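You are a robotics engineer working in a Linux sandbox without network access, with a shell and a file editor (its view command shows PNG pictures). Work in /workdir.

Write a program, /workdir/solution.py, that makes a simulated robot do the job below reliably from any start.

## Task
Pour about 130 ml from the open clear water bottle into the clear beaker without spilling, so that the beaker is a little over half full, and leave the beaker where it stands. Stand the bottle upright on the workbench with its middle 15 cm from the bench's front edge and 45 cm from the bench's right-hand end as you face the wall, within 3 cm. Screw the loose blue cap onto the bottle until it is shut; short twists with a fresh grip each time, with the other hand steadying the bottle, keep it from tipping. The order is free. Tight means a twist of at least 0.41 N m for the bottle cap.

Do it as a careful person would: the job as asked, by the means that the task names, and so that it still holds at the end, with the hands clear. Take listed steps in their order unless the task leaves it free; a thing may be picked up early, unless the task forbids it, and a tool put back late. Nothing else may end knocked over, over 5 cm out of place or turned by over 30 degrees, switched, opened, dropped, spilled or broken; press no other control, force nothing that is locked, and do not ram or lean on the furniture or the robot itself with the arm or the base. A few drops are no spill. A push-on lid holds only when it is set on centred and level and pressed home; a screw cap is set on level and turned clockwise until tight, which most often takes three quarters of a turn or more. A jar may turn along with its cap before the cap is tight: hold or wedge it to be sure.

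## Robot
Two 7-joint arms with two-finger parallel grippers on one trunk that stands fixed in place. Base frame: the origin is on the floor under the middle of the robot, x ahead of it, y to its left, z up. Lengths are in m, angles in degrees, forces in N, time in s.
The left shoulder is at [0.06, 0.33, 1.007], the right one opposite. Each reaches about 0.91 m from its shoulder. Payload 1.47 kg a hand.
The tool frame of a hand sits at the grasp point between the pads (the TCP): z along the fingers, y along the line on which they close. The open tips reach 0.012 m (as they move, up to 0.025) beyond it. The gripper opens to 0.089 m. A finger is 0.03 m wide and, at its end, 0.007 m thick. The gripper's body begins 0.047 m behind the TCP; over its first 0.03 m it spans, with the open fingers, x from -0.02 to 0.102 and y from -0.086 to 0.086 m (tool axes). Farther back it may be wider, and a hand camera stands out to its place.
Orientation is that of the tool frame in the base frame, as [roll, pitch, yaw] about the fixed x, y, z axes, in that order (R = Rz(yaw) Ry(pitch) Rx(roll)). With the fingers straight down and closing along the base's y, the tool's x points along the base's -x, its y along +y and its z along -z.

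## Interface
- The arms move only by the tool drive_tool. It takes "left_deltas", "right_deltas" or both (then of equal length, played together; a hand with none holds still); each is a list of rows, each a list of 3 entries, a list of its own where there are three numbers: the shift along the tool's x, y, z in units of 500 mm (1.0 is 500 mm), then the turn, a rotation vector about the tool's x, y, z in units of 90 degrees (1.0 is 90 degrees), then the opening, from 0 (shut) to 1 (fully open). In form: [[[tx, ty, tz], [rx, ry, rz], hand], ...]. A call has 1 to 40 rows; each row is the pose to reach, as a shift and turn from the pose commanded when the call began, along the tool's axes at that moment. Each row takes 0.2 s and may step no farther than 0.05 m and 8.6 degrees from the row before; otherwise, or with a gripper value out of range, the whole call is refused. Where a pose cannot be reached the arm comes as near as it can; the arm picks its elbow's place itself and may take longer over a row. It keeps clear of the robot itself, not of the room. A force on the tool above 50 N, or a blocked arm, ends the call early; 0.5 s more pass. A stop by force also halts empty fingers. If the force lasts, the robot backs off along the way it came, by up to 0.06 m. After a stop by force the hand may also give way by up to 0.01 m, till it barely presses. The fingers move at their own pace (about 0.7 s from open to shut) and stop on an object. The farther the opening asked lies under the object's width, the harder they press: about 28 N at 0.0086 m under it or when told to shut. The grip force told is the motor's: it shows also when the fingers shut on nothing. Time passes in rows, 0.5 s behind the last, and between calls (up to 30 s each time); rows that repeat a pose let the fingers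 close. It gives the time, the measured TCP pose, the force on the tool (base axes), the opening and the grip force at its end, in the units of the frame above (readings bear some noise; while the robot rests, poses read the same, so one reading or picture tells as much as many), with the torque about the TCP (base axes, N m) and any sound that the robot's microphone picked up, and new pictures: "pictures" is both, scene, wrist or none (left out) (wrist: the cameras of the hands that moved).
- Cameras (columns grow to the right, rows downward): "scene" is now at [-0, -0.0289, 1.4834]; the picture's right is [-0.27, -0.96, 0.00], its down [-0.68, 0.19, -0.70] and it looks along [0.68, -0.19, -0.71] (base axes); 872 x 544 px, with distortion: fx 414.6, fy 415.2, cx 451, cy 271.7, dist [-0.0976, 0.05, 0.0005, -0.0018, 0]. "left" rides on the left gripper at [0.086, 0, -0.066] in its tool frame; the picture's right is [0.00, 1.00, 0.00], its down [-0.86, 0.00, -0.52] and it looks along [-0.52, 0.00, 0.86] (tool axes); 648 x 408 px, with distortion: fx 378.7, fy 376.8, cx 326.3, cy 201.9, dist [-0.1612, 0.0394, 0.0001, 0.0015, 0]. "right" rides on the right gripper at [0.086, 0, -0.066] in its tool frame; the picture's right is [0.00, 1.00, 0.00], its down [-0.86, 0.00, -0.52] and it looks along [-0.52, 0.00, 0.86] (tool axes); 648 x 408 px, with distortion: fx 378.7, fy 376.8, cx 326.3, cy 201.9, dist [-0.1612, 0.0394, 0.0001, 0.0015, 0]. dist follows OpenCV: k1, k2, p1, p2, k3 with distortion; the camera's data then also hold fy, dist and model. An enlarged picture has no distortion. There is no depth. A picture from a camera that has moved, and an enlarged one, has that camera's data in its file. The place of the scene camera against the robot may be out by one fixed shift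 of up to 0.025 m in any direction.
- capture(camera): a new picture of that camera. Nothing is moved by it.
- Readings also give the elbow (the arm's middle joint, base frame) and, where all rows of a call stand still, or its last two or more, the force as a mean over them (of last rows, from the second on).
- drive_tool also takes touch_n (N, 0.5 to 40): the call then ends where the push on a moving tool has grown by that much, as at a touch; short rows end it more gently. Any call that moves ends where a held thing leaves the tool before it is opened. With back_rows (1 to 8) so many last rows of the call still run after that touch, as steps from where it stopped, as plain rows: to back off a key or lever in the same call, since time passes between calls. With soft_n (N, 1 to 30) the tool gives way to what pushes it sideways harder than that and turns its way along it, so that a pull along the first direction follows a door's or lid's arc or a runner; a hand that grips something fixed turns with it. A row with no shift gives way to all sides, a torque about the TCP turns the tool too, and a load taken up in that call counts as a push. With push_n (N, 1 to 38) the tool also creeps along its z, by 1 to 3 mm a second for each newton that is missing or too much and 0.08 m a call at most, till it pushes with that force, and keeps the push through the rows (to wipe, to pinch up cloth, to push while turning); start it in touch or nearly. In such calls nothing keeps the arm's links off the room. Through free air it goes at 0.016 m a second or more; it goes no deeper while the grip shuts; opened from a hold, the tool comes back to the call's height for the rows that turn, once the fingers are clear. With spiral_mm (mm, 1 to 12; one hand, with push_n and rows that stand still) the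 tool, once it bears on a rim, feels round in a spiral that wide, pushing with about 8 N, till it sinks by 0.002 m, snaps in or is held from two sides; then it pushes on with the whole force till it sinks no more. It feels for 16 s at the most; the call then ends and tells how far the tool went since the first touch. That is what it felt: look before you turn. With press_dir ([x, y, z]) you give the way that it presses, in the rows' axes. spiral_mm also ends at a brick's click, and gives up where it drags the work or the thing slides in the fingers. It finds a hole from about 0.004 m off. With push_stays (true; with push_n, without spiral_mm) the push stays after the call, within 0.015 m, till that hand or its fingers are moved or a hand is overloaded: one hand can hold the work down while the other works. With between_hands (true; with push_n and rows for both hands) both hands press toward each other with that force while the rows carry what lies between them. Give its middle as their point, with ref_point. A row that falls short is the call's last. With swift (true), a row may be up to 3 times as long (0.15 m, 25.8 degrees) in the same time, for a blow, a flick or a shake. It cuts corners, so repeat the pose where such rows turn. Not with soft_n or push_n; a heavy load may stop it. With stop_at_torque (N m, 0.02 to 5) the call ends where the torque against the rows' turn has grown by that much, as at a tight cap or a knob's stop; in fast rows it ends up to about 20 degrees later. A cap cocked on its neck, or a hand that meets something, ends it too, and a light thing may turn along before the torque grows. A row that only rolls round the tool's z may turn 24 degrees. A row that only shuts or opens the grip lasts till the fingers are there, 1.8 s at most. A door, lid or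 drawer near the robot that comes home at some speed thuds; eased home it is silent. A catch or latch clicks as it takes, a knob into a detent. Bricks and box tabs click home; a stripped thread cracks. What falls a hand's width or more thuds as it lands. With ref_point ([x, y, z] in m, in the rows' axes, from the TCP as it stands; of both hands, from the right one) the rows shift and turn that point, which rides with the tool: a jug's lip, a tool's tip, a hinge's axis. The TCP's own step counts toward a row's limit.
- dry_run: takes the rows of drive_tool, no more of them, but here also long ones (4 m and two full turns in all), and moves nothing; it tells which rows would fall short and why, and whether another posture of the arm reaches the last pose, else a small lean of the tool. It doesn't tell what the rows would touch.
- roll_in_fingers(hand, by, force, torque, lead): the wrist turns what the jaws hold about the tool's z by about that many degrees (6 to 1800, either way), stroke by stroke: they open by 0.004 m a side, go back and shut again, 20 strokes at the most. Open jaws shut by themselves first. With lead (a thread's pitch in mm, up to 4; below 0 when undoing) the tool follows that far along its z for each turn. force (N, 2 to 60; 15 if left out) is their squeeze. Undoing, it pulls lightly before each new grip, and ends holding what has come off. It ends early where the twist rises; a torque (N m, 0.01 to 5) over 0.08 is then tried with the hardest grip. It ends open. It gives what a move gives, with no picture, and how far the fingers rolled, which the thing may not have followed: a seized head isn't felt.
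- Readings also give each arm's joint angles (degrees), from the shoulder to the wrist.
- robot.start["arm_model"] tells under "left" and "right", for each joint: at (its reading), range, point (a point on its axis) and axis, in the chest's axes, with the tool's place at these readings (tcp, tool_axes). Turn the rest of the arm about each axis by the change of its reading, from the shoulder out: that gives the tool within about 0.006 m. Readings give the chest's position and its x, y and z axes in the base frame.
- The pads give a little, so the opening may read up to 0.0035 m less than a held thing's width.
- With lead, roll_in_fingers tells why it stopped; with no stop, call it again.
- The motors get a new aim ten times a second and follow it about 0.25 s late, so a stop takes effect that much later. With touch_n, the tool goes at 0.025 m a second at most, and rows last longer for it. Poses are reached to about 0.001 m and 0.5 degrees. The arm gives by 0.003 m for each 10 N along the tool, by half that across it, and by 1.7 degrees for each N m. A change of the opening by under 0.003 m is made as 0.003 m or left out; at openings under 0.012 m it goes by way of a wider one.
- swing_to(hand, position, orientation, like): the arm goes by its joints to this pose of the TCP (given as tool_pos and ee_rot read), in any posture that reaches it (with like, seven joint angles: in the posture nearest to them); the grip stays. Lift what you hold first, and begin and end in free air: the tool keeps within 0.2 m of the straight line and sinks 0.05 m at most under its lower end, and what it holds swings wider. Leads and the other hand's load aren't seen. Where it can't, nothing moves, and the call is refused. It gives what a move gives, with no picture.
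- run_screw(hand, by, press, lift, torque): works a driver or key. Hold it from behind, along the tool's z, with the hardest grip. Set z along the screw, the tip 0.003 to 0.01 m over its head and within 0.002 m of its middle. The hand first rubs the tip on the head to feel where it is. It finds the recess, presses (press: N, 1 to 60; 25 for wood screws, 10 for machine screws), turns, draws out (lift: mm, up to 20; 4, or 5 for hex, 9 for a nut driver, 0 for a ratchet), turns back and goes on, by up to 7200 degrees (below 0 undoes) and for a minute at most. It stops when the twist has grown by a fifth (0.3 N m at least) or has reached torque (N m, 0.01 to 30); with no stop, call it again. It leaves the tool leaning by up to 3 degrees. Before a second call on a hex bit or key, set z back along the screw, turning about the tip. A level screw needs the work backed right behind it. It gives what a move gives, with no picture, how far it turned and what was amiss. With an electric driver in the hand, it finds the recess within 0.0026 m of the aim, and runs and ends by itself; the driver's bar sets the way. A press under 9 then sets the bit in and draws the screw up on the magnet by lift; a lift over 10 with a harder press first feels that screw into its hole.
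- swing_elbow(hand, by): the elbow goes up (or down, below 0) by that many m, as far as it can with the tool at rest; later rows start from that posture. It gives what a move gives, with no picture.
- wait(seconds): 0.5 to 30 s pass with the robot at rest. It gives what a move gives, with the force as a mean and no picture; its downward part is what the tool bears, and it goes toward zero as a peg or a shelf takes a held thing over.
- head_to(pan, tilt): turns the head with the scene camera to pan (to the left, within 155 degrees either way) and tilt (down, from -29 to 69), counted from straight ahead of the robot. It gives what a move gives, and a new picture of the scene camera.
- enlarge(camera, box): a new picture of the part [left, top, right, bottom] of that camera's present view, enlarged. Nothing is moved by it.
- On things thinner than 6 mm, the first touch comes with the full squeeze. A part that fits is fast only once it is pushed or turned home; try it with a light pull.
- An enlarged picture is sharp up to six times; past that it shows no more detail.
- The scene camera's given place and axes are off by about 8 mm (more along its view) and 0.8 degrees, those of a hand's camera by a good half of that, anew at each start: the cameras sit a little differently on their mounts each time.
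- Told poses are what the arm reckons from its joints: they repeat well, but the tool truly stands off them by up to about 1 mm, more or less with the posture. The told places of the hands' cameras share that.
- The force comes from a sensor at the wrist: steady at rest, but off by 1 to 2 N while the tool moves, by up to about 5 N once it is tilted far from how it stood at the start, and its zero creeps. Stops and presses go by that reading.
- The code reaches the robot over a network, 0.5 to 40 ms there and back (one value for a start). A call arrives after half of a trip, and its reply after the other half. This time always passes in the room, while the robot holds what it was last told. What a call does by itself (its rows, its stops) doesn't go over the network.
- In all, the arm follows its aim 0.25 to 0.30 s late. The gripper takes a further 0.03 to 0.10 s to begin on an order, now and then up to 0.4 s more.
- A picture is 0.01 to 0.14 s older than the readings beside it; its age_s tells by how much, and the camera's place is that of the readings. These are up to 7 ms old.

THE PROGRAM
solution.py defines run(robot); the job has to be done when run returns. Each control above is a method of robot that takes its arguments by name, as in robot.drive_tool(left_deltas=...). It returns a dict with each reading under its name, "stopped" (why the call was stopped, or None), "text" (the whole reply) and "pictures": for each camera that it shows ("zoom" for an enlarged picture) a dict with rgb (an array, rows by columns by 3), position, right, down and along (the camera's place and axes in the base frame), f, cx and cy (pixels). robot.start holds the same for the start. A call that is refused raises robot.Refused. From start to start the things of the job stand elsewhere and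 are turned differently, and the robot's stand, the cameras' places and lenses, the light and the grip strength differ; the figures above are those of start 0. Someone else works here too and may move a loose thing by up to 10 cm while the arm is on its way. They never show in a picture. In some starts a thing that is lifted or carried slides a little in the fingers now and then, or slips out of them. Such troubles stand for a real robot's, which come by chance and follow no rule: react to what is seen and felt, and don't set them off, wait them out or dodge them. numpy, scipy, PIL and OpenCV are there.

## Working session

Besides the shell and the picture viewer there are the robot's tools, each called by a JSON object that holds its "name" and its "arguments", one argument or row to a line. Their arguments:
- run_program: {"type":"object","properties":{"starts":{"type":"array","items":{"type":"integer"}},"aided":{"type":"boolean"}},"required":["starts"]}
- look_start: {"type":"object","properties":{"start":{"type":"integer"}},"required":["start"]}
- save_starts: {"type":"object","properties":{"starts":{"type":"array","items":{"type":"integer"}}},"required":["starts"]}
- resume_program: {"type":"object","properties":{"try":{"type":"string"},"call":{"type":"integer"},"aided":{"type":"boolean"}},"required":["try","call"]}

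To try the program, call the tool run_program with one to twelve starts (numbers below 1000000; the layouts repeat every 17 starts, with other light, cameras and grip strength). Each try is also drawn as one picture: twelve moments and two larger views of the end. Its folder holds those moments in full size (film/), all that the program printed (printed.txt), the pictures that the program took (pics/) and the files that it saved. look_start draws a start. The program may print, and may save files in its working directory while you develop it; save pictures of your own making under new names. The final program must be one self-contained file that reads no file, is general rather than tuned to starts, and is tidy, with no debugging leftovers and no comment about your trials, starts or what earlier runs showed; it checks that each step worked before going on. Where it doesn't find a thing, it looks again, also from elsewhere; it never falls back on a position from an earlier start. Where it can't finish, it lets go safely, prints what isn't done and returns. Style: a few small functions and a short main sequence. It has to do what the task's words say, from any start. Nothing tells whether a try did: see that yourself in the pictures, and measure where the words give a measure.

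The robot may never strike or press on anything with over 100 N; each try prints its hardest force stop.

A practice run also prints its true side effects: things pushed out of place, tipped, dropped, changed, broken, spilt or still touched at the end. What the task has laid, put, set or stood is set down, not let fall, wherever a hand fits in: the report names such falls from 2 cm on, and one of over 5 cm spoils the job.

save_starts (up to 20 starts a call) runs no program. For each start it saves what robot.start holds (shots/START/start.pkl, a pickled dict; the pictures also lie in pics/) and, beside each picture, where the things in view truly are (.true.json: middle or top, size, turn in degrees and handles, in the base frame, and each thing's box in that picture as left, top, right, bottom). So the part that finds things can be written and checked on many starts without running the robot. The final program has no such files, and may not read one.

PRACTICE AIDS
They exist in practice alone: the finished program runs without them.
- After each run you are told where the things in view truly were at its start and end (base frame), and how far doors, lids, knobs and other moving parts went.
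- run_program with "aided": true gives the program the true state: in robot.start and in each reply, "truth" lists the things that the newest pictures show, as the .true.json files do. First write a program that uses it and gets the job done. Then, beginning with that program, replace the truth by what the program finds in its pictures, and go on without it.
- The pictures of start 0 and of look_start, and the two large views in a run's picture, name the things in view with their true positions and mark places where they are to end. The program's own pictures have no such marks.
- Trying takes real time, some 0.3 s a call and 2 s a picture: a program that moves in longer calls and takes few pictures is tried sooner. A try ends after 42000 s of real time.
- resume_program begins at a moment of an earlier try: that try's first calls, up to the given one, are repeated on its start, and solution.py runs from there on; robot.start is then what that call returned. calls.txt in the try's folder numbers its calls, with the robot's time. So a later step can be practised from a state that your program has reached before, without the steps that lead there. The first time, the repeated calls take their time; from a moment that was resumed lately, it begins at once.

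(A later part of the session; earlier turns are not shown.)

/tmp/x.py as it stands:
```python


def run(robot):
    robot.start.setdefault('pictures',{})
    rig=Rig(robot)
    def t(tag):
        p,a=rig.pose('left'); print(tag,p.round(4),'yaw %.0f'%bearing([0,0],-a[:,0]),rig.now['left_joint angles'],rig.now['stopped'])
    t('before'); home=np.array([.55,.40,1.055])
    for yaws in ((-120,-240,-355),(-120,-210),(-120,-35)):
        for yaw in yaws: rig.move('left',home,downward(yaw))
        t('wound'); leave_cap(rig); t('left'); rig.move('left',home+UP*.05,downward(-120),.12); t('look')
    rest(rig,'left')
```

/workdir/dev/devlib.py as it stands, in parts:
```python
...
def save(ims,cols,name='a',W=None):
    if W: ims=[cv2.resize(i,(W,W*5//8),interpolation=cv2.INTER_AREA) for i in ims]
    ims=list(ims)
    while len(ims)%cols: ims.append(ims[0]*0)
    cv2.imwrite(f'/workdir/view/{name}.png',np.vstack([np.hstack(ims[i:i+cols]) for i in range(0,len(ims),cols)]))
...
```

View /workdir/runs/024_start20432/film.png

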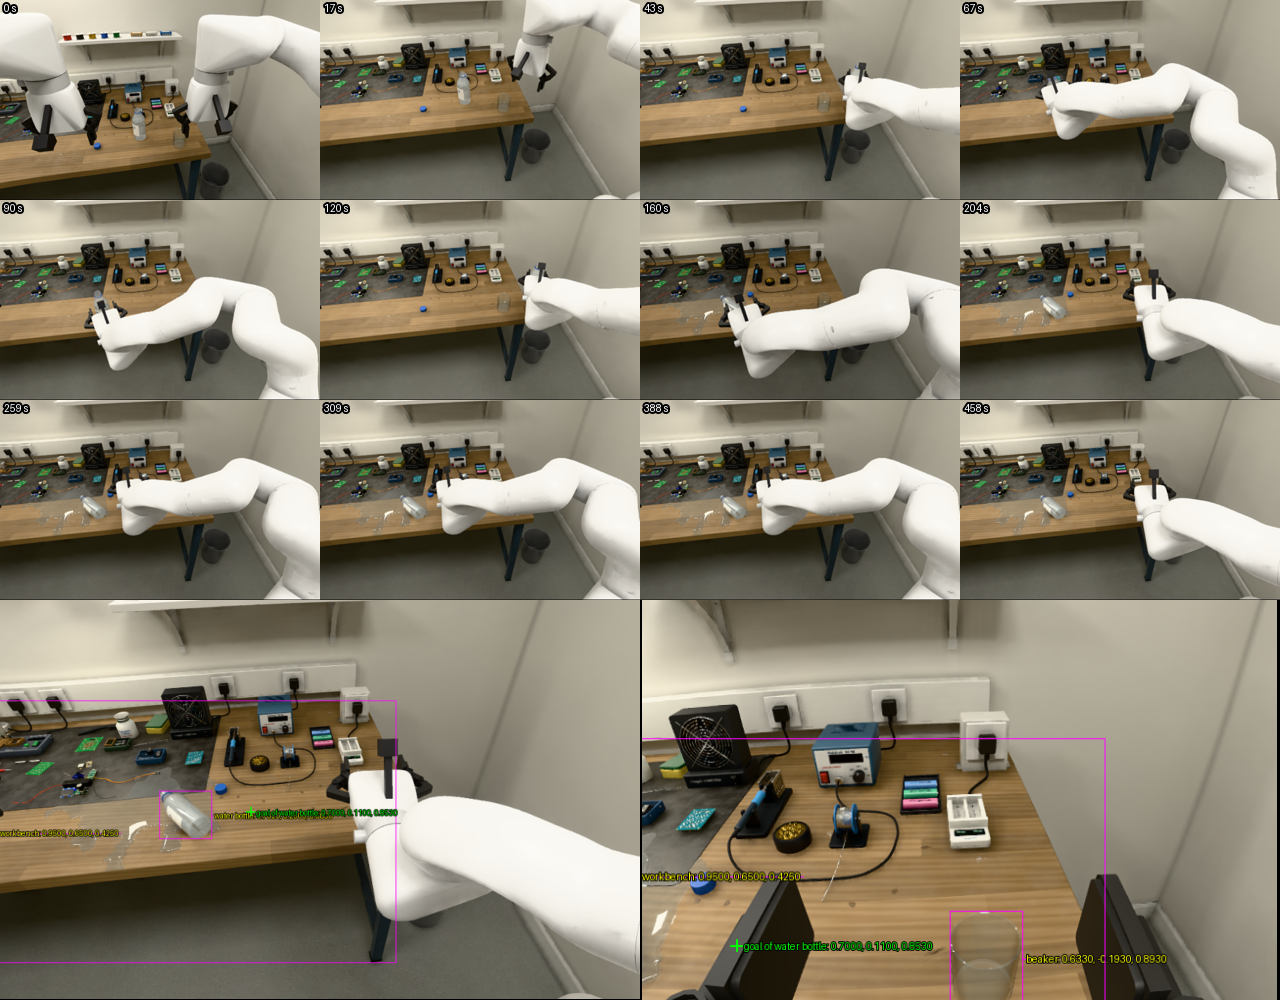

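```bash
cd /workdir; sed -n 520,900p solution.py
```

```text
        self.drive(hand, [self.pose(hand)] * 2)

    def swing(self, hand, axes):
        """Go by the joints to the hand's resting place, or near it, in the arm's working posture."""
        angles = Rotation.from_matrix(axes).as_euler("xyz", degrees=True).tolist()
        for aside in ([0, 0, 0], [0.04, -0.06, 0.03], [0.04, 0.06, 0.03], [-0.02, -0.12, 0.06]):
            place = (REST[hand] + aside).tolist()
            with suppress(self.robot.Refused):
                reply = self.call("swing_to", hand=hand, position=place, orientation=angles, like=POSTURE[hand])
                if not reply["stopped"]:
                    return
        raise Failed(f"the {hand} arm found no way to its working posture")

    def turn_head(self, pan, tilt):
        self.lenses["scene"] = self.call("head_to", pan=pan, tilt=tilt)["pictures"]["scene"]

    def placed(self, camera, picture, axes=None):
        told = np.column_stack([picture["right"], picture["down"], picture["along"]])
        if camera == "scene":
            return View(picture, picture["position"] - self.head_error, told)
        axes = told @ CAMERA_AXES.T if axes is None else axes
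        return View(picture, self.pose(camera)[0] + axes @ self.mount[camera][0], axes @ self.mount[camera][1])

    def view(self, camera, centre=None, half=None):
        """A new picture; given a box in the room (centre, half sizes), enlarged on that."""
        if centre is not None:
            whole = self.placed(camera, self.lenses[camera], None if camera == "scene" else self.pose(camera)[1])
            pixels = whole.project(centre + np.mgrid[-1:2, -1:2, -1:2].reshape(3, -1).T * half)
            low, high = np.maximum(pixels.min(0), 0), np.minimum(pixels.max(0), whole.size)
            if np.all(high - low > 20) and np.all(high - low < 0.8 * whole.size):
                box = [int(v) for v in (*low, *high)]
                return self.placed(camera, self.call("enlarge", camera=camera, box=box)["pictures"]["zoom"])
        return self.placed(camera, self.call("capture", camera=camera)["pictures"][camera])

    def calibrate(self, hand):
        """Find how the hand's camera really sits, from the open fingers in two pictures."""
        picture = self.call("capture", camera=hand)["pictures"][hand]
        brightest = dict(picture, rgb=np.maximum(picture["rgb"], self.lenses[hand]["rgb"]))
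        place, axes, share = fit_mount(brightest, self.width(hand))
        self.lenses[hand] = brightest
        if share > 0.6:
            self.mount[hand] = place, axes
        return share > 0.6


def eased(seconds):
    """Shares of a way, one for each row, that start and end gently."""
    steps = np.linspace(0, 1, max(2, int(np.ceil(1.5 * seconds / 0.2))) + 1)[1:]
    return steps - 0.5 * np.sin(2 * np.pi * steps) / (2 * np.pi)


# ---------------------------------------------------------------- looking round

class Job:
    """What is known of the bench and the things on it (their feet), and how far the work has come."""

    def __init__(self):
        self.corner = self.along = None
        self.bottle = self.beaker = self.cap = None
        self.ring = None            # the held bottle's collar, in the right tool's frame
        self.holding = set()
        self.poured = 0.0           # the latest reading of the level
        self.tilt = FIRST_TILT + 2 * TILT_STEP      # the tilt up to which no more water runs
        self.last_tilts = []        # the tilts at which, by each reading, the pour will be complete
        self.capped = False         # whether the cap is on the neck, tight or not
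        self.twisted = 0.0          # how far it has been turned there

    def place(self, from_front, from_end):
        """A point on the bench top, measured from its front edge and its right-hand end."""
        return self.corner + from_front * np.cross(self.along, UP) + from_end * self.along


def first_found(findings, name):
    found = next((finding for finding in findings if finding is not None), None)
    if found is None:
        raise Failed(f"the {name} was not found")
    return found


def move_left(rig, place, axes, speed=0.16):
    """Move the left hand, taking a wide turn by way of the middle of its wrist's range."""
    start, start_axes = rig.pose("left")
    if angle_between(start_axes, axes) > 140:
        rig.move("left", (start + place) / 2, downward(-170), speed)
    rig.move("left", place, axes, speed)


def rest(rig, hand):
    """Up as far as the arm can, then to the hand's resting place."""
    rise, axes = BENCH_HEIGHT + 0.25 - rig.pose(hand)[0][2], downward(-60) if hand == "left" else sideways(-5)
    if rise > 0.05:
        with suppress(OutOfReach):
            rig.shift(hand, UP * rise)
    try:
        if hand == "left":
            move_left(rig, REST[hand], axes)
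        else:
            rig.move(hand, REST[hand], axes)
    except OutOfReach:
        rig.swing(hand, axes)


def left_reaches(rig, place, axes):
    """Whether the left hand gets to a pose, with a little to spare."""
    return rig.reaches("left", (place + 0.01 * unit(place - SHOULDER["left"]), axes))


def search(rig, job, find, name, stretches=(0.2, 0.55)):
    """Look over stretches of the bench's front with the head, then with the left hand from two sides."""
    def findings():
        for vantage in (None, (0.55, -50), (0.9, -80)):
            if vantage:
                rig.move("left", job.place(-0.05, vantage[0]) + UP * 0.33, downward(vantage[1], 20))
            for from_end in stretches:
                centre = job.place(0.17, from_end)
                view = rig.view("left" if vantage else "scene", centre + UP * 0.09, np.array([0.17, 0.23, 0.1]))
                yield find(view, centre, (0.18, 0.22))

    try:
        return first_found(findings(), name)
    finally:
        if apart(rig.pose("left")[0], REST["left"]) > 0.02:
            rest(rig, "left")


def search_bottle(rig, job):
    return on_bench(job, search(rig, job, lambda *where: find_bottle(*where, 0.006, job.capped), "bottle"))


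def search_beaker(rig, job):
    return on_bench(job, search(rig, job, lambda *where: find_beaker(*where, job.bottle), "beaker"))


def search_cap(rig, job):
    return on_bench(job, search(rig, job, lambda *where: find_cap(*where, 0.006), "cap", (0.55, 0.9, 0.2))[0])


def survey(rig, job):
    """Clear the head's view, calibrate the hand cameras, and find the bench and the things."""
    def from_head():
        for pan, tilt in ((-8, 42), (-25, 50), (10, 35)):
            rig.turn_head(pan, tilt)
            yield find_corner(rig.view("scene"), np.array([0.7, -0.15, BENCH_HEIGHT]), (0.4, 0.6))

    def from_hand():
        for offset, yaw in (([-0.08, 0.12, 0.30], -45), ([-0.12, 0.04, 0.33], -25), ([-0.1, 0.2, 0.33], -60)):
            rig.move("right", rough + offset, downward(yaw))
            rig.calibrate("right")
            yield find_corner(rig.view("right"), rough + [0.1, 0.1, 0], (0.25, 0.3))

    rig.head_error = np.zeros(3)
    rig.swing("left", downward(-60))
    rig.move("right", np.array([0.38, -0.48, 1.15]), downward(-70))
    for hand in SHOULDER:
        rig.calibrate(hand)
    job.corner, job.along = rough, _ = first_found(from_head(), "bench's corner")
    job.bottle = search_bottle(rig, job)
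    job.beaker, job.cap = search_beaker(rig, job), search_cap(rig, job)
    job.corner, job.along = first_found(from_hand(), "bench's corner")
    rig.head_error = rough - job.corner
    for foot in (job.bottle, job.beaker, job.cap):
        foot -= rig.head_error
    rig.swing("right", sideways(-5))


# ---------------------------------------------------------------- handling the bottle

def easy_yaw(foot):
    return bearing(SHOULDER["right"], foot) - 25


def pouring_grip(rig):
    """The lowest grip from which the right camera still sees the bottle's collar."""
    return RING_HEIGHT - rig.mount["right"][0][0] + 0.010


def room(job, foot, yaw, height):
    """The gap between the beaker and the right hand on its way to a grip at that height."""
    ahead, aside = (job.beaker - foot) @ heading(yaw), abs((job.beaker - foot) @ heading(yaw + 90))
    parts = [(-0.045, 0.052)] + ([(-0.03, 0.088), (0.015, 0.056)] if height < HIGH_GRIP else [])
    return min(np.hypot(max(ahead - front, 0), max(aside - side, 0)) for front, side in parts) - BEAKER[0]


def approach_yaw(rig, job, foot, height):
    """The most comfortable way to a bottle at foot that passes the beaker; None if there is none."""
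    yaws = easy_yaw(foot) + np.array([0, -6, 6, -12, 12, -18, -24, -30])
    return next((yaw for yaw in yaws if room(job, foot, yaw, height) > 0.012
                 and rig.reaches("right", (foot + UP * height, sideways(yaw)))), None)


def look_at_bottle(rig, job, yaw, back, height):
    """Look again from a stand-off; True if the bottle and the beaker are about where they were."""
    rig.move("right", job.bottle - back * heading(yaw) + UP * height, sideways(yaw))
    view, before = rig.view("right"), np.array([job.bottle, job.beaker])
    bottle = find_bottle(view, job.bottle, 0.12, 0.003, job.capped)
    if bottle is None:
        rest(rig, "right")
        job.bottle = search_bottle(rig, job)
        return False
    job.bottle = on_bench(job, bottle)
    beaker = find_beaker(view, job.beaker, 0.12, job.bottle)
    job.beaker = job.beaker if beaker is None else beaker
    return apart([job.bottle, job.beaker], before).max() < 0.02


def holds_bottle(rig):
    return 0.054 < rig.width("right") < 0.069


def close_on_bottle(rig, job):
    rig.grip("right", 0.0)
    if not holds_bottle(rig):
        rig.grip("right", 1.0)
        raise Failed("the bottle was not between the fingers")
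    job.holding.add("bottle")


def take_bottle(rig, job):
    """Grip the standing bottle from the side; high up if the beaker is too near for a lower grip."""
    for _ in range(5):
        if not look_at_bottle(rig, job, easy_yaw(job.bottle), 0.13, 0.23):
            continue
        ways = ((approach_yaw(rig, job, job.bottle, height), height) for height in (pouring_grip(rig), HIGH_GRIP))
        yaw, height = next((way for way in ways if way[0] is not None), (None, None))
        if yaw is None:
            raise Failed("the right hand has no way to the bottle")
        if look_at_bottle(rig, job, yaw, 0.065, 0.148):
            rig.move("right", job.bottle + UP * height, speed=0.1)
            close_on_bottle(rig, job)
            job.ring = np.array([RING_HEIGHT - height, 0.0, 0.0])
            return
    raise Failed("the bottle did not stay in one place")


def regrip(rig, job, height):
    """Move the fingers up or down the standing bottle."""
    job.holding.discard("bottle")
    rig.grip("right", 1.0)
    rig.move("right", job.bottle + UP * height, speed=0.06)
    close_on_bottle(rig, job)
    job.ring = np.array([RING_HEIGHT - height, 0.0, 0.0])


def check_hold(rig, job):
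    """See where the bottle's collar now sits in the right hand."""
    place, axes = rig.pose("right")
    slides = np.mgrid[-0.05:0.006:0.001, 0:1, -0.016:0.017:0.002].reshape(3, -1).T @ axes.T
    for _ in range(2):
        ring = find_held(rig.view("right"), place + axes @ job.ring, axes[:, [1, 2, 0]], RING, slides)
        if ring is not None:
            job.ring = axes.T @ (ring - place) * [1, 0, 1]
            return
    raise Failed("the bottle's collar is not to be seen in the hand")


def on_bench(job, point):
    return point * [1, 1, 0] + UP * job.corner[2]


def carry(rig, job, foot, yaw):
    """Bring the held bottle upright over foot: low, unless the beaker is near the way."""
    place = rig.pose("right")[0]
    near = min(room(job, spot, yaw, 0.0) for spot in np.linspace(place, foot, 20)) < 0.03
    height = max(OVER_BEAKER if near else RING_HEIGHT - job.ring[0] + 0.04, place[2] - foot[2])
    rig.move("right", on_bench(job, place) + UP * height, speed=0.06)
    rig.move("right", foot + UP * height, sideways(yaw), 0.12)


def set_down(rig, job):
    """Lower the bottle by feel, wherever in the fingers it may have slid to."""
    place = rig.pose("right")[0]
    job.bottle = on_bench(job, place)
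    clear = max(SLID_GRIP, RING_HEIGHT - job.ring[0]) + 0.025
    if place[2] - job.bottle[2] > clear:
        rig.move("right", job.bottle + UP * clear, speed=0.08)
    if not rig.lower("right", job.bottle[2] + LOW_GRIP - 0.008, 4):
        raise Failed("the bottle did not meet the bench")


def release_bottle(rig, job):
    """Open, and back away to where the hand's camera sees the bottle."""
    job.holding.discard("bottle")
    rig.grip("right", 1.0)
    rig.shift("right", UP * 0.05 - 0.065 * rig.pose("right")[1][:, 2], 0.08)


def beside_beaker(job):
    """Where the bottle waits before and after the pour, and the right hand's yaw there."""
    yaw = easy_yaw(job.beaker - [0, 0.1, 0])
    return job.beaker - 0.13 * heading(yaw + 90), yaw


def move_bottle(rig, job, foot):
    if apart(rig.pose("right")[0], foot) > 0.008:
        yaw = approach_yaw(rig, job, foot, LOW_GRIP)
        carry(rig, job, foot, easy_yaw(foot) if yaw is None else yaw)
    set_down(rig, job)


def work_spot(job):
    """A free place near the bench's front edge that the left hand reaches from above."""
    spots = [job.place(0.05, (np.array([0, y, 0]) - job.corner) @ job.along) for y in (0.2, 0.26, 0.14, 0.32)]
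    others = [job.beaker] if job.capped or "cap" in job.holding else [job.beaker, job.cap]
    return max(spots, key=lambda spot: min(0.08, apart(others, spot).min()))


# ---------------------------------------------------------------- pouring

def pouring_pose(job, yaw, tilt):
    """The lip over the beaker, as low as the beaker's rim and the bench allow."""
    axes = sideways(yaw, tilt)
    z = np.linspace(0, BOTTLE_HEIGHT, 95)
    underside = (job.ring + np.stack([z - RING_HEIGHT, -np.interp(z, *BOTTLE_PROFILE), 0 * z], 1)) @ axes.T
    lip = underside[-1]
    over_rim = apart(underside, lip) < BEAKER[0] + 0.005
    lowest = min(underside[:, 2].min(), (axes @ [-0.01, -0.086, 0])[2])
    height = max(BEAKER[1] + 0.007 - underside[over_rim, 2].min(), 0.012 - lowest)
    return job.beaker - lip * [1, 1, 0] + UP * height, axes


def tip(rig, job, yaw, start, end):
    """Tip the bottle on about its lip, which is brought back over the beaker if it has slid."""
    off = rig.pose("right")[0] - pouring_pose(job, yaw, start)[0]
    poses = [pouring_pose(job, yaw, tilt) for tilt in np.linspace(start, end, 5)[1:]]
    rig.follow("right", [(place + off * left, axes) for (place, axes), left in zip(poses, (0.6, 0.25, 0, 0))])
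    check_hold(rig, job)


def watch_beaker(rig, job, yaw):
    """Place the left camera across from the bottle's mouth, and find the beaker from there."""
    def watching(distance, elevation):
        axes = downward(yaw - 50, 59 - elevation)
        eye = job.beaker + UP * 0.045 - distance * (axes @ CAMERA_AXES)[:, 2]
        return eye - axes @ CAMERA_PLACE, axes

    for _ in range(4):
        poses = (watching(*way) for way in ((0.30, 42), (0.33, 38), (0.37, 33), (0.42, 28), (0.48, 24), (0.56, 21)))
        rig.move("left", *first_found((pose for pose in poses if left_reaches(rig, *pose)), "way to the beaker"))
        seen = find_beaker(beaker_view(rig, job), job.beaker, 0.025, least=0.065)
        if seen is not None and apart(seen, job.beaker) < 0.02:
            job.beaker = seen
            return
        seen = find_beaker(rig.view("left"), job.beaker, 0.13)
        job.beaker = search_beaker(rig, job) if seen is None else seen
    raise Failed("the beaker did not stay in one place")


def beaker_view(rig, job):
    return rig.view("left", job.beaker + UP * 0.045, np.array([0.045, 0.045, 0.05]))


def read_level(rig, job, before):
    """The level in the beaker, if it shows; else at least the beaker has to be where it was."""
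    view = beaker_view(rig, job)
    level = read_beaker(before, view, job.beaker, job.poured - 10)
    if level is None and not beaker_stands(view, job.beaker):
        raise Failed("the beaker is no longer at its place")
    return level


def pour_by_eye(rig, job, yaw):
    """Tip on in ever smaller steps, reading the level after each, until the amount is in the beaker."""
    tilt = job.tilt - 2 * TILT_STEP
    place, axes = pouring_pose(job, yaw, tilt - 15)
    rig.move("right", place + UP * 0.03, axes, 0.08)
    check_hold(rig, job)
    rig.move("right", *pouring_pose(job, yaw, tilt), 0.05)
    check_hold(rig, job)
    before = beaker_view(rig, job)
    while job.poured < POUR_ML - 4 and tilt < (np.median(job.last_tilts) + 0.5 if job.last_tilts else DRY_TILT):
        step = np.clip(max((POUR_ML - job.poured - 30) / 45, job.tilt - tilt), 0.15, TILT_STEP)
        tip(rig, job, yaw, tilt, tilt + step)
        tilt += step
        level = read_level(rig, job, before)
        if level is not None and level > job.poured + 1.5:
            job.poured, job.tilt = level, tilt
            job.last_tilts.append(tilt + (POUR_ML - level) / ML_PER_DEGREE)
    right_bottle(rig, job)
    job.poured = read_level(rig, job, before) or job.poured
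```

```bash
cd /workdir; sed -n 900,1190p solution.py
```

```text
def pour(rig, job):
    """Take the bottle to the beaker and pour; the bottle stays in the hand."""
    if job.poured >= POUR_ML - 4:
        return
    if "bottle" not in job.holding:
        take_bottle(rig, job)
    if RING_HEIGHT - job.ring[0] > pouring_grip(rig) + 0.008:
        move_bottle(rig, job, work_spot(job))
        regrip(rig, job, pouring_grip(rig))
    foot, yaw = beside_beaker(job)
    carry(rig, job, foot, yaw)
    watch_beaker(rig, job, yaw)
    check_hold(rig, job)
    if RING_HEIGHT - job.ring[0] > HIGH_GRIP + 0.005:
        raise Failed("the bottle slid too far in the fingers to be poured from")
    pour_by_eye(rig, job, yaw)
    rest(rig, "left")
    if job.poured < POUR_ML - 11:
        raise Failed(f"only about {job.poured:.0f} ml are to be seen in the beaker")


def right_bottle(rig, job):
    """Stop the flow over the beaker, then bring the bottle upright beside it."""
    axes = rig.pose("right")[1]
    yaw, tilt = bearing([0, 0], axes[:, 2]), np.degrees(np.arccos(np.clip(axes[2, 0], -1, 1)))
    if tilt > 50:
        rig.follow("right", [pouring_pose(job, yaw, tilt - 20 * share) for share in eased(0.9)])
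    rig.move("right", beside_beaker(job)[0] + UP * OVER_BEAKER, sideways(yaw), 0.1)


# ---------------------------------------------------------------- the cap

def look_at_cap(rig, job, axes):
    """Look again from above, and from closer; the cap's axis, or None if it is not where it was."""
    for back, height in ((0.05, 0.14), (0.0, 0.06)):
        move_left(rig, job.cap - back * heading(bearing(SHOULDER["left"], job.cap)) + UP * height, axes)
        seen = find_cap(rig.view("left"), job.cap, 0.12, 0.001)
        if seen is None:
            rest(rig, "left")
            job.cap = search_cap(rig, job)
            return None
        job.cap, moved = on_bench(job, seen[0]), apart(seen[0], job.cap)
        if moved > 0.02:
            return None
    return seen[1]


def grip_cap(rig, job, place, axes):
    """Come down from above onto the cap, and lift it a little."""
    rig.opening["left"] = 0.7
    move_left(rig, place + UP * 0.03, axes, 0.08)
    rig.move("left", place, speed=0.05)
    rig.grip("left", 0.0)
    if not 0.029 < rig.width("left") < 0.038:
        raise Failed("the cap was not between the fingers")
    job.holding.add("cap")
    rig.shift("left", UP * 0.025, 0.06)


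def release_cap(rig, job, spot):
    """Lower the cap by feel onto the bench at spot, and open the fingers."""
    rig.lower("left", spot[2] + 0.012, 3)
    job.cap = spot
    job.holding.discard("cap")
    rig.grip("left", 0.7)
    rig.shift("left", UP * 0.025, 0.06)


def turn_cap_over(rig, job, quarters):
    """Roll the cap over by quarter turns about the line on which the fingers close."""
    start, end = downward(TURNING_YAW, 25), downward(TURNING_YAW, -60)
    for height, hold in [(CAP[1] / 2, [0.001, 0, 0.02]), (CAP[0], [-0.007, 0, 0.018])][-quarters:]:
        grip_cap(rig, job, job.cap + UP * height - start @ hold, start)
        rig.move("left", job.cap + UP * 0.03 - end @ hold, end)
        release_cap(rig, job, job.cap)
        seen = find_cap(rig.view("left"), job.cap, 0.06, 0.001)
        job.cap = on_bench(job, first_found([seen], "turned cap")[0])
    rig.move("left", job.cap + UP * 0.08, downward(TURNING_YAW))


def take_cap(rig, job):
    """Grip the cap from straight above, once it lies within reach and open side down."""
    for _ in range(7):
        near = left_reaches(rig, job.cap + UP * 0.06, downward(-80))
        axes = downward(-80) if near else downward(bearing(SHOULDER["left"], job.cap) - 30, 22)
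        rig.opening["left"] = 1.0
        axis = look_at_cap(rig, job, axes)
        if axis is None:
            continue
        if not axis[2]:
            axes = downward((bearing([0, 0], axis) + 60) % 180 - 240)
        grip_cap(rig, job, job.cap + UP * (0.008 if near else 0.01) - axes[:, 2] * (CAP_GRIP - 0.008), axes)
        if near and axis[2] > 0:
            return
        spot, turning = waiting_place(job), near or not axis[2]
        move_left(rig, rig.pose("left")[0] + spot - job.cap, downward(TURNING_YAW) if turning else axes, 0.12)
        release_cap(rig, job, spot)
        if turning:
            turn_cap_over(rig, job, 2 if axis[2] else 1)
    raise Failed("the cap could not be picked up")


def waiting_place(job):
    """Where the cap waits for the bottle: to its left, as far onto the bench as the arm allows."""
    spot = work_spot(job) + 0.25 * job.along
    return spot + np.clip(0.6 - apart(spot, SHOULDER["left"]), 0, 0.08) * np.cross(job.along, UP)


def free_left_hand(rig, job):
    """Return a held cap to the bench and bring the hand to rest; look for a cap that got away."""
    if "cap" in job.holding and 0.025 < rig.width("left") < 0.04:
        spot = waiting_place(job)
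        if apart(rig.pose("left")[0], job.bottle) < 0.03:
            rig.shift("left", UP * 0.025, 0.04)
        rig.move("left", spot + UP * (rig.pose("left")[0][2] - spot[2]), speed=0.12)
        rig.move("left", spot + UP * (CAP_GRIP + 0.025), speed=0.1)
        release_cap(rig, job, spot)
    rig.grip("left", 1.0)
    rest(rig, "left")
    if "cap" in job.holding:
        job.holding.discard("cap")
        job.cap = search_cap(rig, job)


def fetch_cap(rig, job):
    """Bring the cap low over the bench to its waiting place; again, if it slips from the fingers."""
    for _ in range(3):
        if apart(rig.pose("right")[0], job.cap) < 0.17:
            carry(rig, job, *beside_beaker(job))
        try:
            take_cap(rig, job)
            rig.move("left", waiting_place(job) + UP * (CAP_GRIP + 0.025), speed=0.12)
            return
        except Failed:
            if "cap" not in job.holding or not holds_bottle(rig):
                raise
            free_left_hand(rig, job)
    raise Failed("the cap kept slipping from the fingers")


def cap_in_hand(rig, view):
    """The foot of the cap in the left hand, in the base frame."""
    place, axes = rig.pose("left")
    slides = np.mgrid[-0.012:0.0121:0.001, 0:1, -0.004:0.0121:0.001].reshape(3, -1).T @ axes.T
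    return first_found([find_held(view, place - UP * CAP_GRIP, np.eye(3), CAP, slides)], "cap in the hand")


def look_at_neck(rig, job):
    """Hover over the bottle with the left hand, and see exactly where its neck is."""
    rig.move("left", job.bottle + UP * (BOTTLE_HEIGHT + CAP_GRIP + 0.04), downward(-120), 0.12)
    view = rig.view("left")
    foot = find_bottle(view, job.bottle, 0.02, 0.001, job.capped)
    job.bottle = on_bench(job, first_found([foot], "bottle's neck"))
    return view


def seat_cap(rig, job):
    """Line the cap up with the bottle's collar by eye, and set it onto the neck by feel."""
    rig.move("left", waiting_place(job) + UP * (BOTTLE_HEIGHT + CAP_GRIP + 0.035), speed=0.06)
    for _ in range(3):
        view = look_at_neck(rig, job)
        hold = rig.pose("left")[0] - cap_in_hand(rig, view)
        mouth = job.bottle + hold + UP * BOTTLE_HEIGHT
        rig.move("left", mouth + UP * 0.006, speed=0.04)
        rig.lower("left", mouth[2] - 0.016, 3)
        if mouth[2] - rig.pose("left")[0][2] < 0.006:
            rig.drive("left", [rig.pose("left")] * 3, push_n=5, spiral_mm=3)
        if mouth[2] - rig.pose("left")[0][2] >= 0.006:
            job.holding.discard("cap")
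            job.capped, job.twisted = True, 0.0
            return
        rig.shift("left", UP * 0.02, 0.04)
    raise Failed("the cap did not go onto the neck")


def screw_cap(rig, job):
    """Twist the seated cap on, with a fresh grip for each stroke; take it off if it jams or only spins."""
    rig.grip("left", 0.55)
    rig.move("left", job.bottle + UP * (BOTTLE_HEIGHT + 0.018), speed=0.03)
    reply = rig.call("roll_in_fingers", hand="left", by=900, force=15, torque=TWIST, lead=3)
    job.twisted += abs(float(reply["fingers rolled"]))
    if "torque" in (reply["stopped"] or "") and job.twisted > LEAST_TURN:
        return
    rig.call("roll_in_fingers", hand="left", by=-450, force=15, torque=2 * TWIST, lead=-3)
    rig.grip("left", 0.0)
    place, axes = rig.pose("left")
    if not rig.drive("left", [(place + UP * rise, axes) for rise in (0.005, 0.01, 0.015, 0.02)], touch_n=4):
        job.capped = False
        job.holding.add("cap")
    raise Failed("the cap did not run onto its thread")


def leave_cap(rig):
    """Open, rise, and unwind the wrist, however far the twisting has taken it."""
    rig.grip("left", 1.0)
    rig.shift("left", UP * 0.03, 0.06)
    place, axes = rig.pose("left")
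    wound = rig.now["left_joint angles"][-1] - POSTURE["left"][-1]
    rig.move("left", place, axes @ turn(UP * np.clip(0.75 * wound, -170, 170)))


def cap_bottle(rig, job):
    """Hold the bottle on the bench with the right hand, and screw the cap on with the left."""
    if "bottle" not in job.holding:
        take_bottle(rig, job)
    if not job.capped:
        fetch_cap(rig, job)
    move_bottle(rig, job, work_spot(job))
    regrip(rig, job, LOW_GRIP)
    if job.capped:
        look_at_neck(rig, job)
    else:
        seat_cap(rig, job)
    screw_cap(rig, job)
    leave_cap(rig)
    look_at_neck(rig, job)
    rest(rig, "left")


# ---------------------------------------------------------------- the whole job

def stand_bottle(rig, job):
    """Set the bottle down at its place, and see that it stands there."""
    goal = job.place(GOAL_FROM_FRONT, GOAL_FROM_END)
    for _ in range(3):
        if "bottle" not in job.holding:
            take_bottle(rig, job)
        move_bottle(rig, job, goal)
        release_bottle(rig, job)
        look_at_bottle(rig, job, bearing([0, 0], rig.pose("right")[1][:, 2]), 0.11, 0.19)
        if apart(job.bottle, goal) < 0.012:
            rest(rig, "right")
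            return
    raise Failed("the bottle does not stand at its place")


def put_down_bottle(rig, job):
    """Stand a held bottle on the bench, also one that has slipped and hangs by its neck."""
    rig.call("wait", seconds=1)
    if 0.02 < rig.width("right") < 0.075:
        if rig.width("right") < 0.05:
            job.ring = np.zeros(3)
        place, axes = rig.pose("right")
        inside = min((place - job.corner) @ side for side in (job.along, np.cross(job.along, UP))) > 0.04
        free = inside and room(job, place, bearing([0, 0], axes[:, 2]), 0.0) > 0.025
        if not free and apart(place, job.bottle) > 0.015:
            carry(rig, job, work_spot(job), easy_yaw(work_spot(job)))
        set_down(rig, job)
    if rig.opening["right"] < 1:
        release_bottle(rig, job)


def let_go(rig, job):
    """Stop any pouring, put down what the hands hold and bring them to rest."""
    with suppress(*rig.troubles):
        if rig.opening["right"] < 1 and rig.pose("right")[1][2, 0] < 0.99:
            right_bottle(rig, job)
    with suppress(*rig.troubles):
        free_left_hand(rig, job)
    with suppress(*rig.troubles):
        put_down_bottle(rig, job)
        rest(rig, "right")


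def attempt(step, rig, job):
    """Do a step, starting afresh when it fails; returns the last trouble if it never works."""
    for _ in range(8):
        try:
            return step(rig, job)
        except rig.troubles as trouble:
            reason = str(trouble)
            if step is not survey:
                let_go(rig, job)
    return reason


def run(robot):
    rig, job = Rig(robot), Job()
    steps = [(survey, "finding the things"), (pour, "pouring the water"),
             (cap_bottle, "capping the bottle"), (stand_bottle, "standing the bottle at its place")]
    for done, (step, _) in enumerate(steps):
        reason = attempt(step, rig, job)
        if reason:
            print(f"Stopped, as {reason}. Not done: {', '.join(name for _, name in steps[done:])}.")
            return
    print(f"Done: about {job.poured:.0f} ml poured, the cap tight and the bottle at its place.")
```

```bash
cd /workdir; cat > dev/mq.py <<'EOF'
import sys, glob
from PIL import Image, ImageDraw
cols, w = int(sys.argv[1]), int(sys.argv[2])
ims=[]
for a in sys.argv[3:]:
    run, ks = a.split(':')
    for k in ks.split(','):
        fs = glob.glob(f'/workdir/runs/{run}/pics/{int(k):03d}_*.png') if k.isdigit() else glob.glob(f'/workdir/runs/{run}/film/{k[1:]}_*.png')
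        for f in sorted(fs):
            im=Image.open(f).convert('RGB'); h=int(w*0.66)
            im.thumbnail((w,h)) if im.width>w or im.height>h else None
            c=Image.new('RGB',(w,h)); c.paste(im,(0,0)); ImageDraw.Draw(c).text((3,3),run.split('start')[1]+' '+f.split('/')[-1],fill=(255,255,0)); ims.append(c)
rows=(len(ims)+cols-1)//cols
M=Image.new('RGB',(cols*w,rows*ims[0].height))
for i,c in enumerate(ims): M.paste(c,((i%cols)*w,(i//cols)*c.height))
M.save('/workdir/view/a.png')
EOF
python dev/mq.py 3 520 024_start20432:18,22,32,33,52,56,66,67,89,f05,f06,f04; ls dev; cat dev/build.sh; cat dev/hook* 2>/dev/null | head -80
```

```text
base.py
build.sh
bundle.py
devlib.py
ed.py
fin.py
final_a.py
final_b.py
fingers_dev.py
hooks.py
kin.py
mkres.py
mont.py
mounts.json
mp.py
mq.py
old15
p1_head.py
p2_vision.py
p3_find.py
p4_rig.py
p5_job.py
p6_cap.py
prof.py
s_survey.py
s_test.py
seq.py
sol_012.py
sumlog.py
t_bk.py
t_bk2.py
t_bk3.py
t_cap.py
t_find.py
t_hold.py
t_inv.py
t_mount.py
t_reach.py
t_read.py
t_scale.py
t_side.py
t_st.py
t_stand.py
t_stand2.py
truth.py
unwrap.py
x_dump.py
x_far.py
x_far2.py
x_flip.py
x_moved.py
x_resume.py
x_short.py
cd /workdir/dev; cat p1_head.py p2_vision.py p3_find.py p4_rig.py p5_job.py p6_cap.py hooks.py $1 > ../solution.py


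# ---- development hooks
import pickle,sys
np.set_printoptions(precision=4,suppress=True,linewidth=200)
LOG=[]; DBG=[]
def L(*a):
    if not LOG: LOG.append(open('log.txt','w'))
    print(*a,file=LOG[0],flush=True)
def show(rig,tag,h):
    r=rig.now; L(tag,h,'t',r['time'],r[h+'_tool_pos'],'q',[round(x) for x in r[h+'_joint angles']],'F',r[h+'_ft_force'],'g',r[h+'_grip_width'],r['stopped'] or '')
_view=Rig.view; COUNT=[0]; JOB=[]
def view(self,camera,*a,**k):
    v=_view(self,camera,*a,**k); COUNT[0]+=1
    tag=getattr(self,'tag',None) or sys._getframe(1).f_code.co_name
    d=dict(v.__dict__); d['rgb']=v.rgb.astype(np.uint8); d['r']={k:x for k,x in self.now.items() if k not in('pictures','arm_model','text')}; d['args']=a; d['mount']=self.mount
    d['job']=dict(JOB[0].__dict__) if JOB else None
    pickle.dump(d,open(f'{COUNT[0]:03d}_{camera}_{tag}.pkl','wb')); return v
Rig.view=view
_ji=Job.__init__
def ji(self): _ji(self); JOB.append(self)
Job.__init__=ji
_call=Rig.call; NC=[0]
def call(self,name,**k):
    r=_call(self,name,**k)
    if r.get('stopped'): L('   STOP',name,r['time'],r['stopped'][:170])
    if name=='roll_in_fingers': L('rolled',r.get('fingers rolled'),r.get('strokes'),r['stopped'])
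    if k.get('spiral_mm'): L('spiral',[l for l in r['text'].split('\n') if 'first touch' in l])
    if r.get('sound') or 'heard' in r.get('text',''): L('   SOUND',r.get('sound'))
    return r
Rig.call=call
def _fmt(x):
    if isinstance(x,np.ndarray): return str(np.round(x*1000,1)) if x.ndim==1 else '..'
    if isinstance(x,tuple): return '('+' '.join(_fmt(y) for y in x)+')'
    if isinstance(x,float): return '%.3f'%x
    return str(x)
def _wrap(n,hand):
    f=globals()[n]
    def g(*a,**k):
        try: r=f(*a,**k)
        except Exception as e: L(n,'RAISED',repr(e)[:200]); raise
        extra=''
        if n=='check_hold': extra=_fmt(a[1].ring)+' tilt %.1f'%np.degrees(np.arccos(np.clip(a[0].pose('right')[1][2,0],-1,1)))
        if n!='find_held':
            d=' '.join('%.3f'%x for x in (DBG[-3:] if n=='read_beaker' else sorted(DBG)[::-1][:2])); DBG.clear()
            if hand: w=a[0].now; extra+=' t%.1f %s q%s g%.4f'%(w['time'],_fmt(np.array(w[hand+'_tool_pos'])),[round(x) for x in w[hand+'_joint angles']],w[hand+'_grip_width'])
            L('#%d'%COUNT[0],n,_fmt(r),d,extra)
        return r
    globals()[n]=g
for n,h in dict(find_corner=0,find_bottle=0,find_beaker=0,find_cap=0,fit_mount=0,take_bottle='right',check_hold='right',carry='right',set_down='right',watch_beaker='left',beaker_stands=0,regrip='right',take_cap='left',grip_cap='left',release_cap='left',seat_cap='left',screw_cap='left',read_beaker=0,cap_in_hand='left').items():
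    if n in globals(): _wrap(n,h)
def _logged(n):
    f=globals()[n]
    def g(rig,job):
        try: return f(rig,job)
        except Exception as e: L('ATTEMPT FAILED',n,repr(e)); raise
    g.__name__=n; globals()[n]=g
for n in ('survey','pour','cap_bottle','stand_bottle'): _logged(n)
_rl=read_level
def read_level(rig,job,before):
    r=_rl(rig,job,before); L('pour tilt %.2f level'%np.degrees(np.arccos(np.clip(rig.pose('right')[1][2,0],-1,1))),r,'poured %.1f'%job.poured); return r
_run=run
def run(robot):
    _rig=[]; _ri=Rig.__init__
    def ri(self,r): _ri(self,r); _rig.append(self)
    Rig.__init__=ri
    _run(robot)
    rig,job=_rig[0],JOB[0]
    if job.beaker is not None:
        if 1:
          with suppress(Exception): rig.move('right',np.array([.45,-.15,1.2])); rig.swing=None; robot.swing_to(hand='right',position=[.38,-.52,1.15],orientation=[180,0,110])
        rig.tag='end'; rig.view('scene',job.beaker+UP*.04,0.06)
        L('goal',job.place(.15,.45),'time',rig.now['time'])
```

View /workdir/view/a.png

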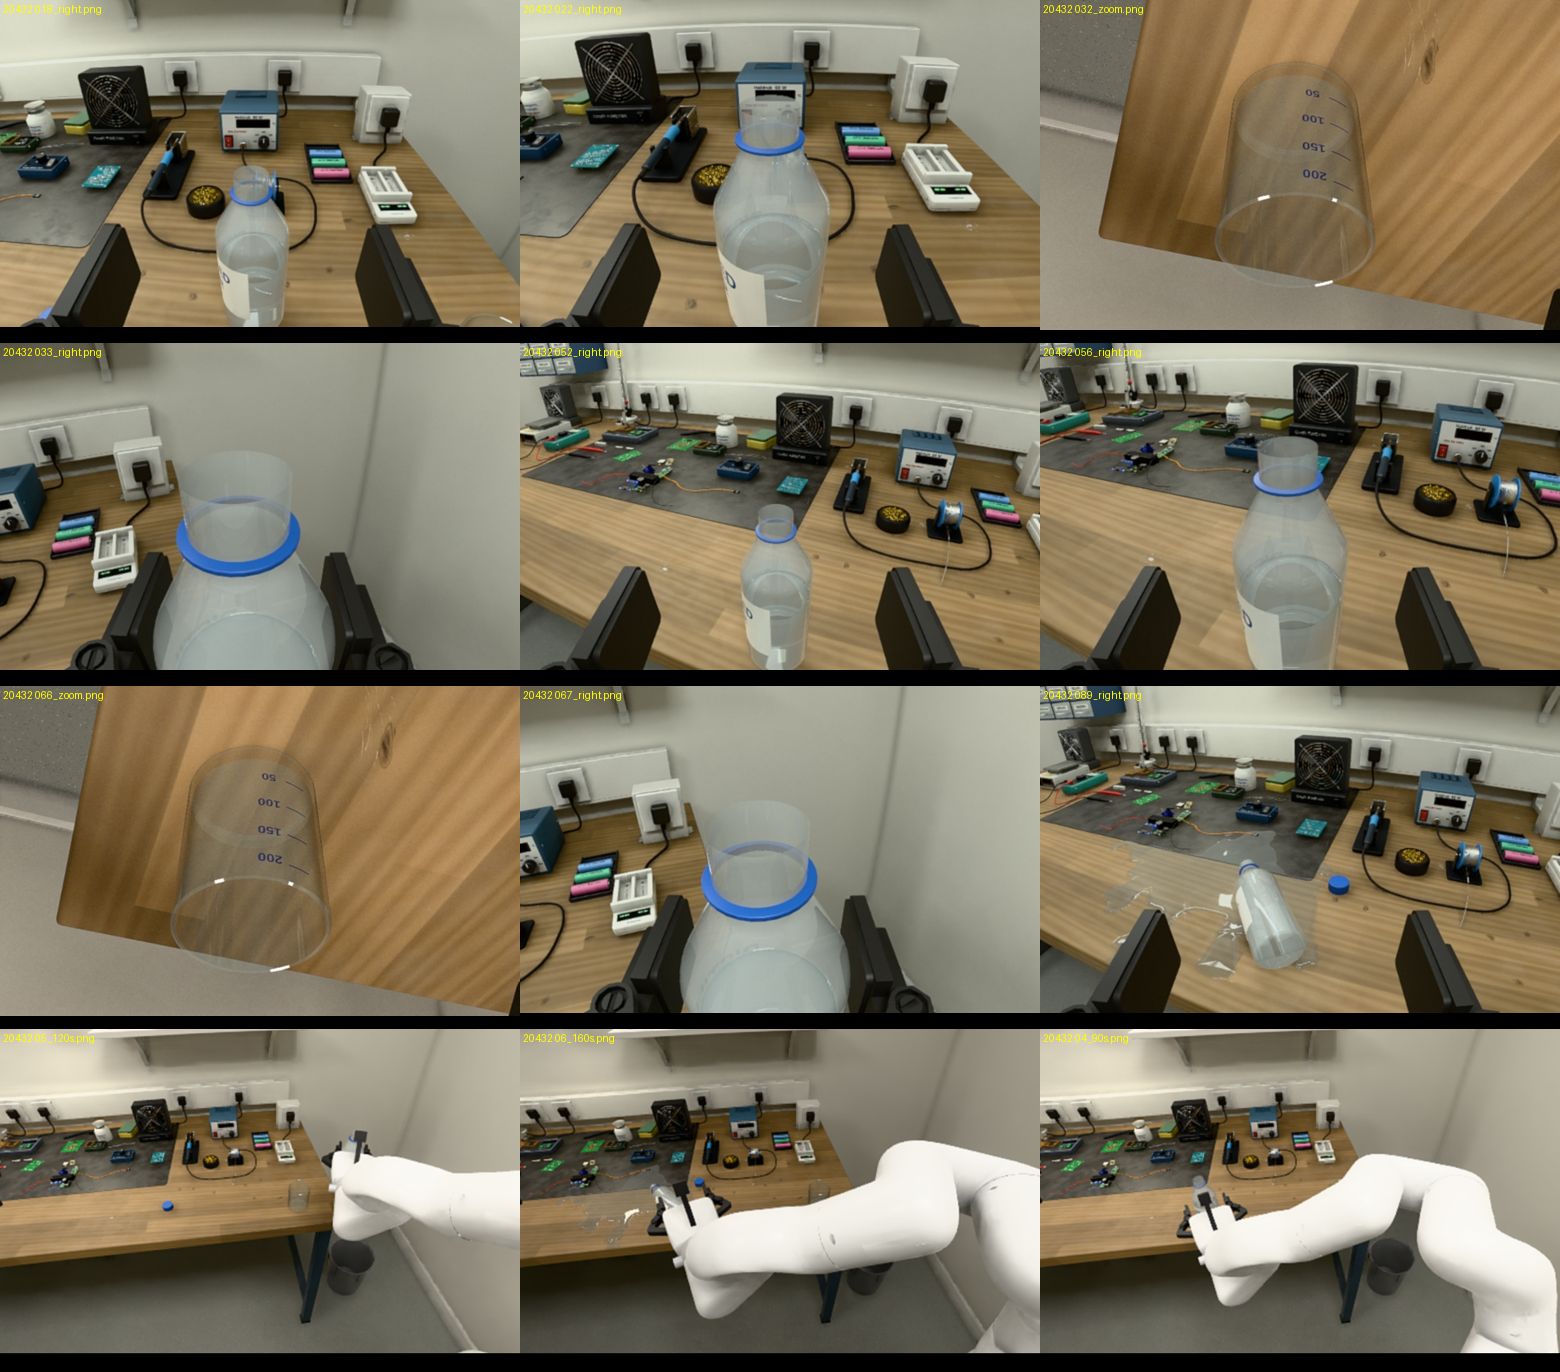

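```bash
cd /workdir; cat > dev/x_probe.py <<'EOF'
def run(robot):
    print(robot.start.get("text"))
    print({k: v for k, v in robot.start.items() if k.startswith("right") or k in ("stopped", "time")})
    robot.capture(camera="right")
    robot.capture(camera="scene")
EOF
cp dev/x_probe.py solution.py; cat dev/x_resume.py dev/mkres.py | head -60
```

```text
# ---- resume helper
def resumed(robot, pkl, head_error):
    import pickle as pk
    robot.start.setdefault('pictures',{})
    rig, job = Rig(robot), Job()
    d=pk.loads(pkl)
    job.__dict__.update(d['job']); rig.mount=d['mount']; rig.head_error=np.array(head_error)
    for c in ('scene','left','right'):
        rig.lenses[c]=rig.call('capture',camera=c)['pictures'][c]
    return rig, job
import sys,pickle,glob,subprocess
run,num,body=sys.argv[1:4]
f=glob.glob(f'/workdir/runs/{run}/{num}_*.pkl')[0]
d=pickle.load(open(f,'rb'))
s0=pickle.load(open(glob.glob(f'/workdir/runs/{run}/001_*.pkl')[0],'rb'))
sc=[g for g in sorted(glob.glob(f'/workdir/runs/{run}/*_scene_*.pkl'))][-1]
he=(s0['place']-pickle.load(open(sc,'rb'))['place']).tolist()
blob=pickle.dumps(dict(job=d['job'],mount=d['mount']),protocol=2)
open('/tmp/x.py','w').write(open('x_resume.py').read()+f'\nBLOB={blob!r}\nHE={he!r}\n'+open(body).read())
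subprocess.run(['sh','build.sh','/tmp/x.py'])
print(he)
```

{"name": "resume_program", "arguments": {
  "try": "024_start20432",
  "call": 56
}}

```text
start 20432: the program ran to its end; ended at 131 s after 2 calls; force stops 0; side effects: water bottle is still touched; picture: runs/025_start20432/film.png
truly, at the start (base frame, m): water bottle middle [0.728, 0.005, 0.944], turned 170.0 degrees; beaker middle [0.633, -0.193, 0.893], turned 178.0 degrees; workbench middle [0.95, 0.65, 0.425], turned -90.0 degrees
truly, at the end (base frame, m): water bottle middle [0.602, 0.201, 1.043], turned -175.0 degrees; beaker middle [0.633, -0.193, 0.893], turned 178.0 degrees; workbench middle [0.95, 0.65, 0.425], turned -90.0 degrees; bottle cap middle [0.69, 0.23, 0.858], turned -90.0 degrees; brass tip cleaner middle [0.91, 0.09, 0.863], turned -90.0 degrees; solder wire middle [0.888, -0.002, 0.876]; soldering iron middle [0.979, 0.175, 0.891], turned 0.0 degrees; iron cord middle [0.902, 0.018, 0.857]; solder spool middle [0.92, -0.005, 0.888], turned to -0.0 degrees (shut 0.0, open 360.0); solder reel stand middle [0.92, -0.005, 0.874], turned -90.0 degrees
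truly, parts that move: solder spool turns from 0 (shut) to 360 (open) degrees: -0 at the start, -0 to -0 on the way, -0 at the end; temperature dial turns from -100 (shut) to 100 (open) degrees: 0 at the start, 0 to 0 on the way, 0 at the end; servo tester switch turns from -12 (shut) to 12 (open) degrees: -12 at the start, -12 to -12 on the way, -12 at the end
time: 131.4
left_tool_pos: [0.4189, 0.4203, 1.1978]
left_ee_rot: [179.9, 0.0, 120.2]
left_ft_force: [-0.2, 0.2, -0.2]
left_mean force: [-0.27, 0.06, -0.12]
left_wrist_torque: [-0.03, -0.03, -0.01]
left_grip_width: 0.0888
left_grip_force: 0.2
left_joint angles: [-11.9, -15.5, -1.7, 94.6, -0.5, 100.9, 106.5]
left_elbow: [0.0322, 0.3262, 1.3031]
right_tool_pos: [0.6025, 0.2019, 1.0901]
right_ee_rot: [74.2, -90.0, 125.3]
right_ft_force: [0.3, 0.2, -2.9]
right_mean force: [0.27, 0.39, -2.92]
right_wrist_torque: [-0.05, 0.04, -0.03]
right_grip_width: 0.0604
right_grip_force: 27.0
right_joint angles: [35.1, 28.1, 19.8, 93.0, -132.1, 47.1, 131.9]
right_elbow: [0.198, -0.2111, 1.242]
right joints allow a turn about the tool's z of: [50.0, -320.0]
chest position: [-0.0, -0.0003, 1.007]
chest axes: [[1.0, 0.0, -0.0001], [0.0, 1.0, 0.0], [0.0001, 0.0, 1.0]]
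head pan, tilt: [-8.1, 42.0]
{'stopped': None, 'time': 131.4, 'right_tool_pos': [0.6025, 0.2019, 1.0901], 'right_ee_rot': [74.2, -90.0, 125.3], 'right_ft_force': [0.3, 0.2, -2.9], 'right_mean force': [0.27, 0.39, -2.92], 'right_wrist_torque': [-0.05, 0.04, -0.03], 'right_grip_width': 0.0604, 'right_grip_force': 27.0, 'right_joint angles': [35.1, 28.1, 19.8, 93.0, -132.1, 47.1, 131.9], 'right_elbow': [0.198, -0.2111, 1.242], "right joints allow a turn about the tool's z of": [50.0, -320.0]}
```

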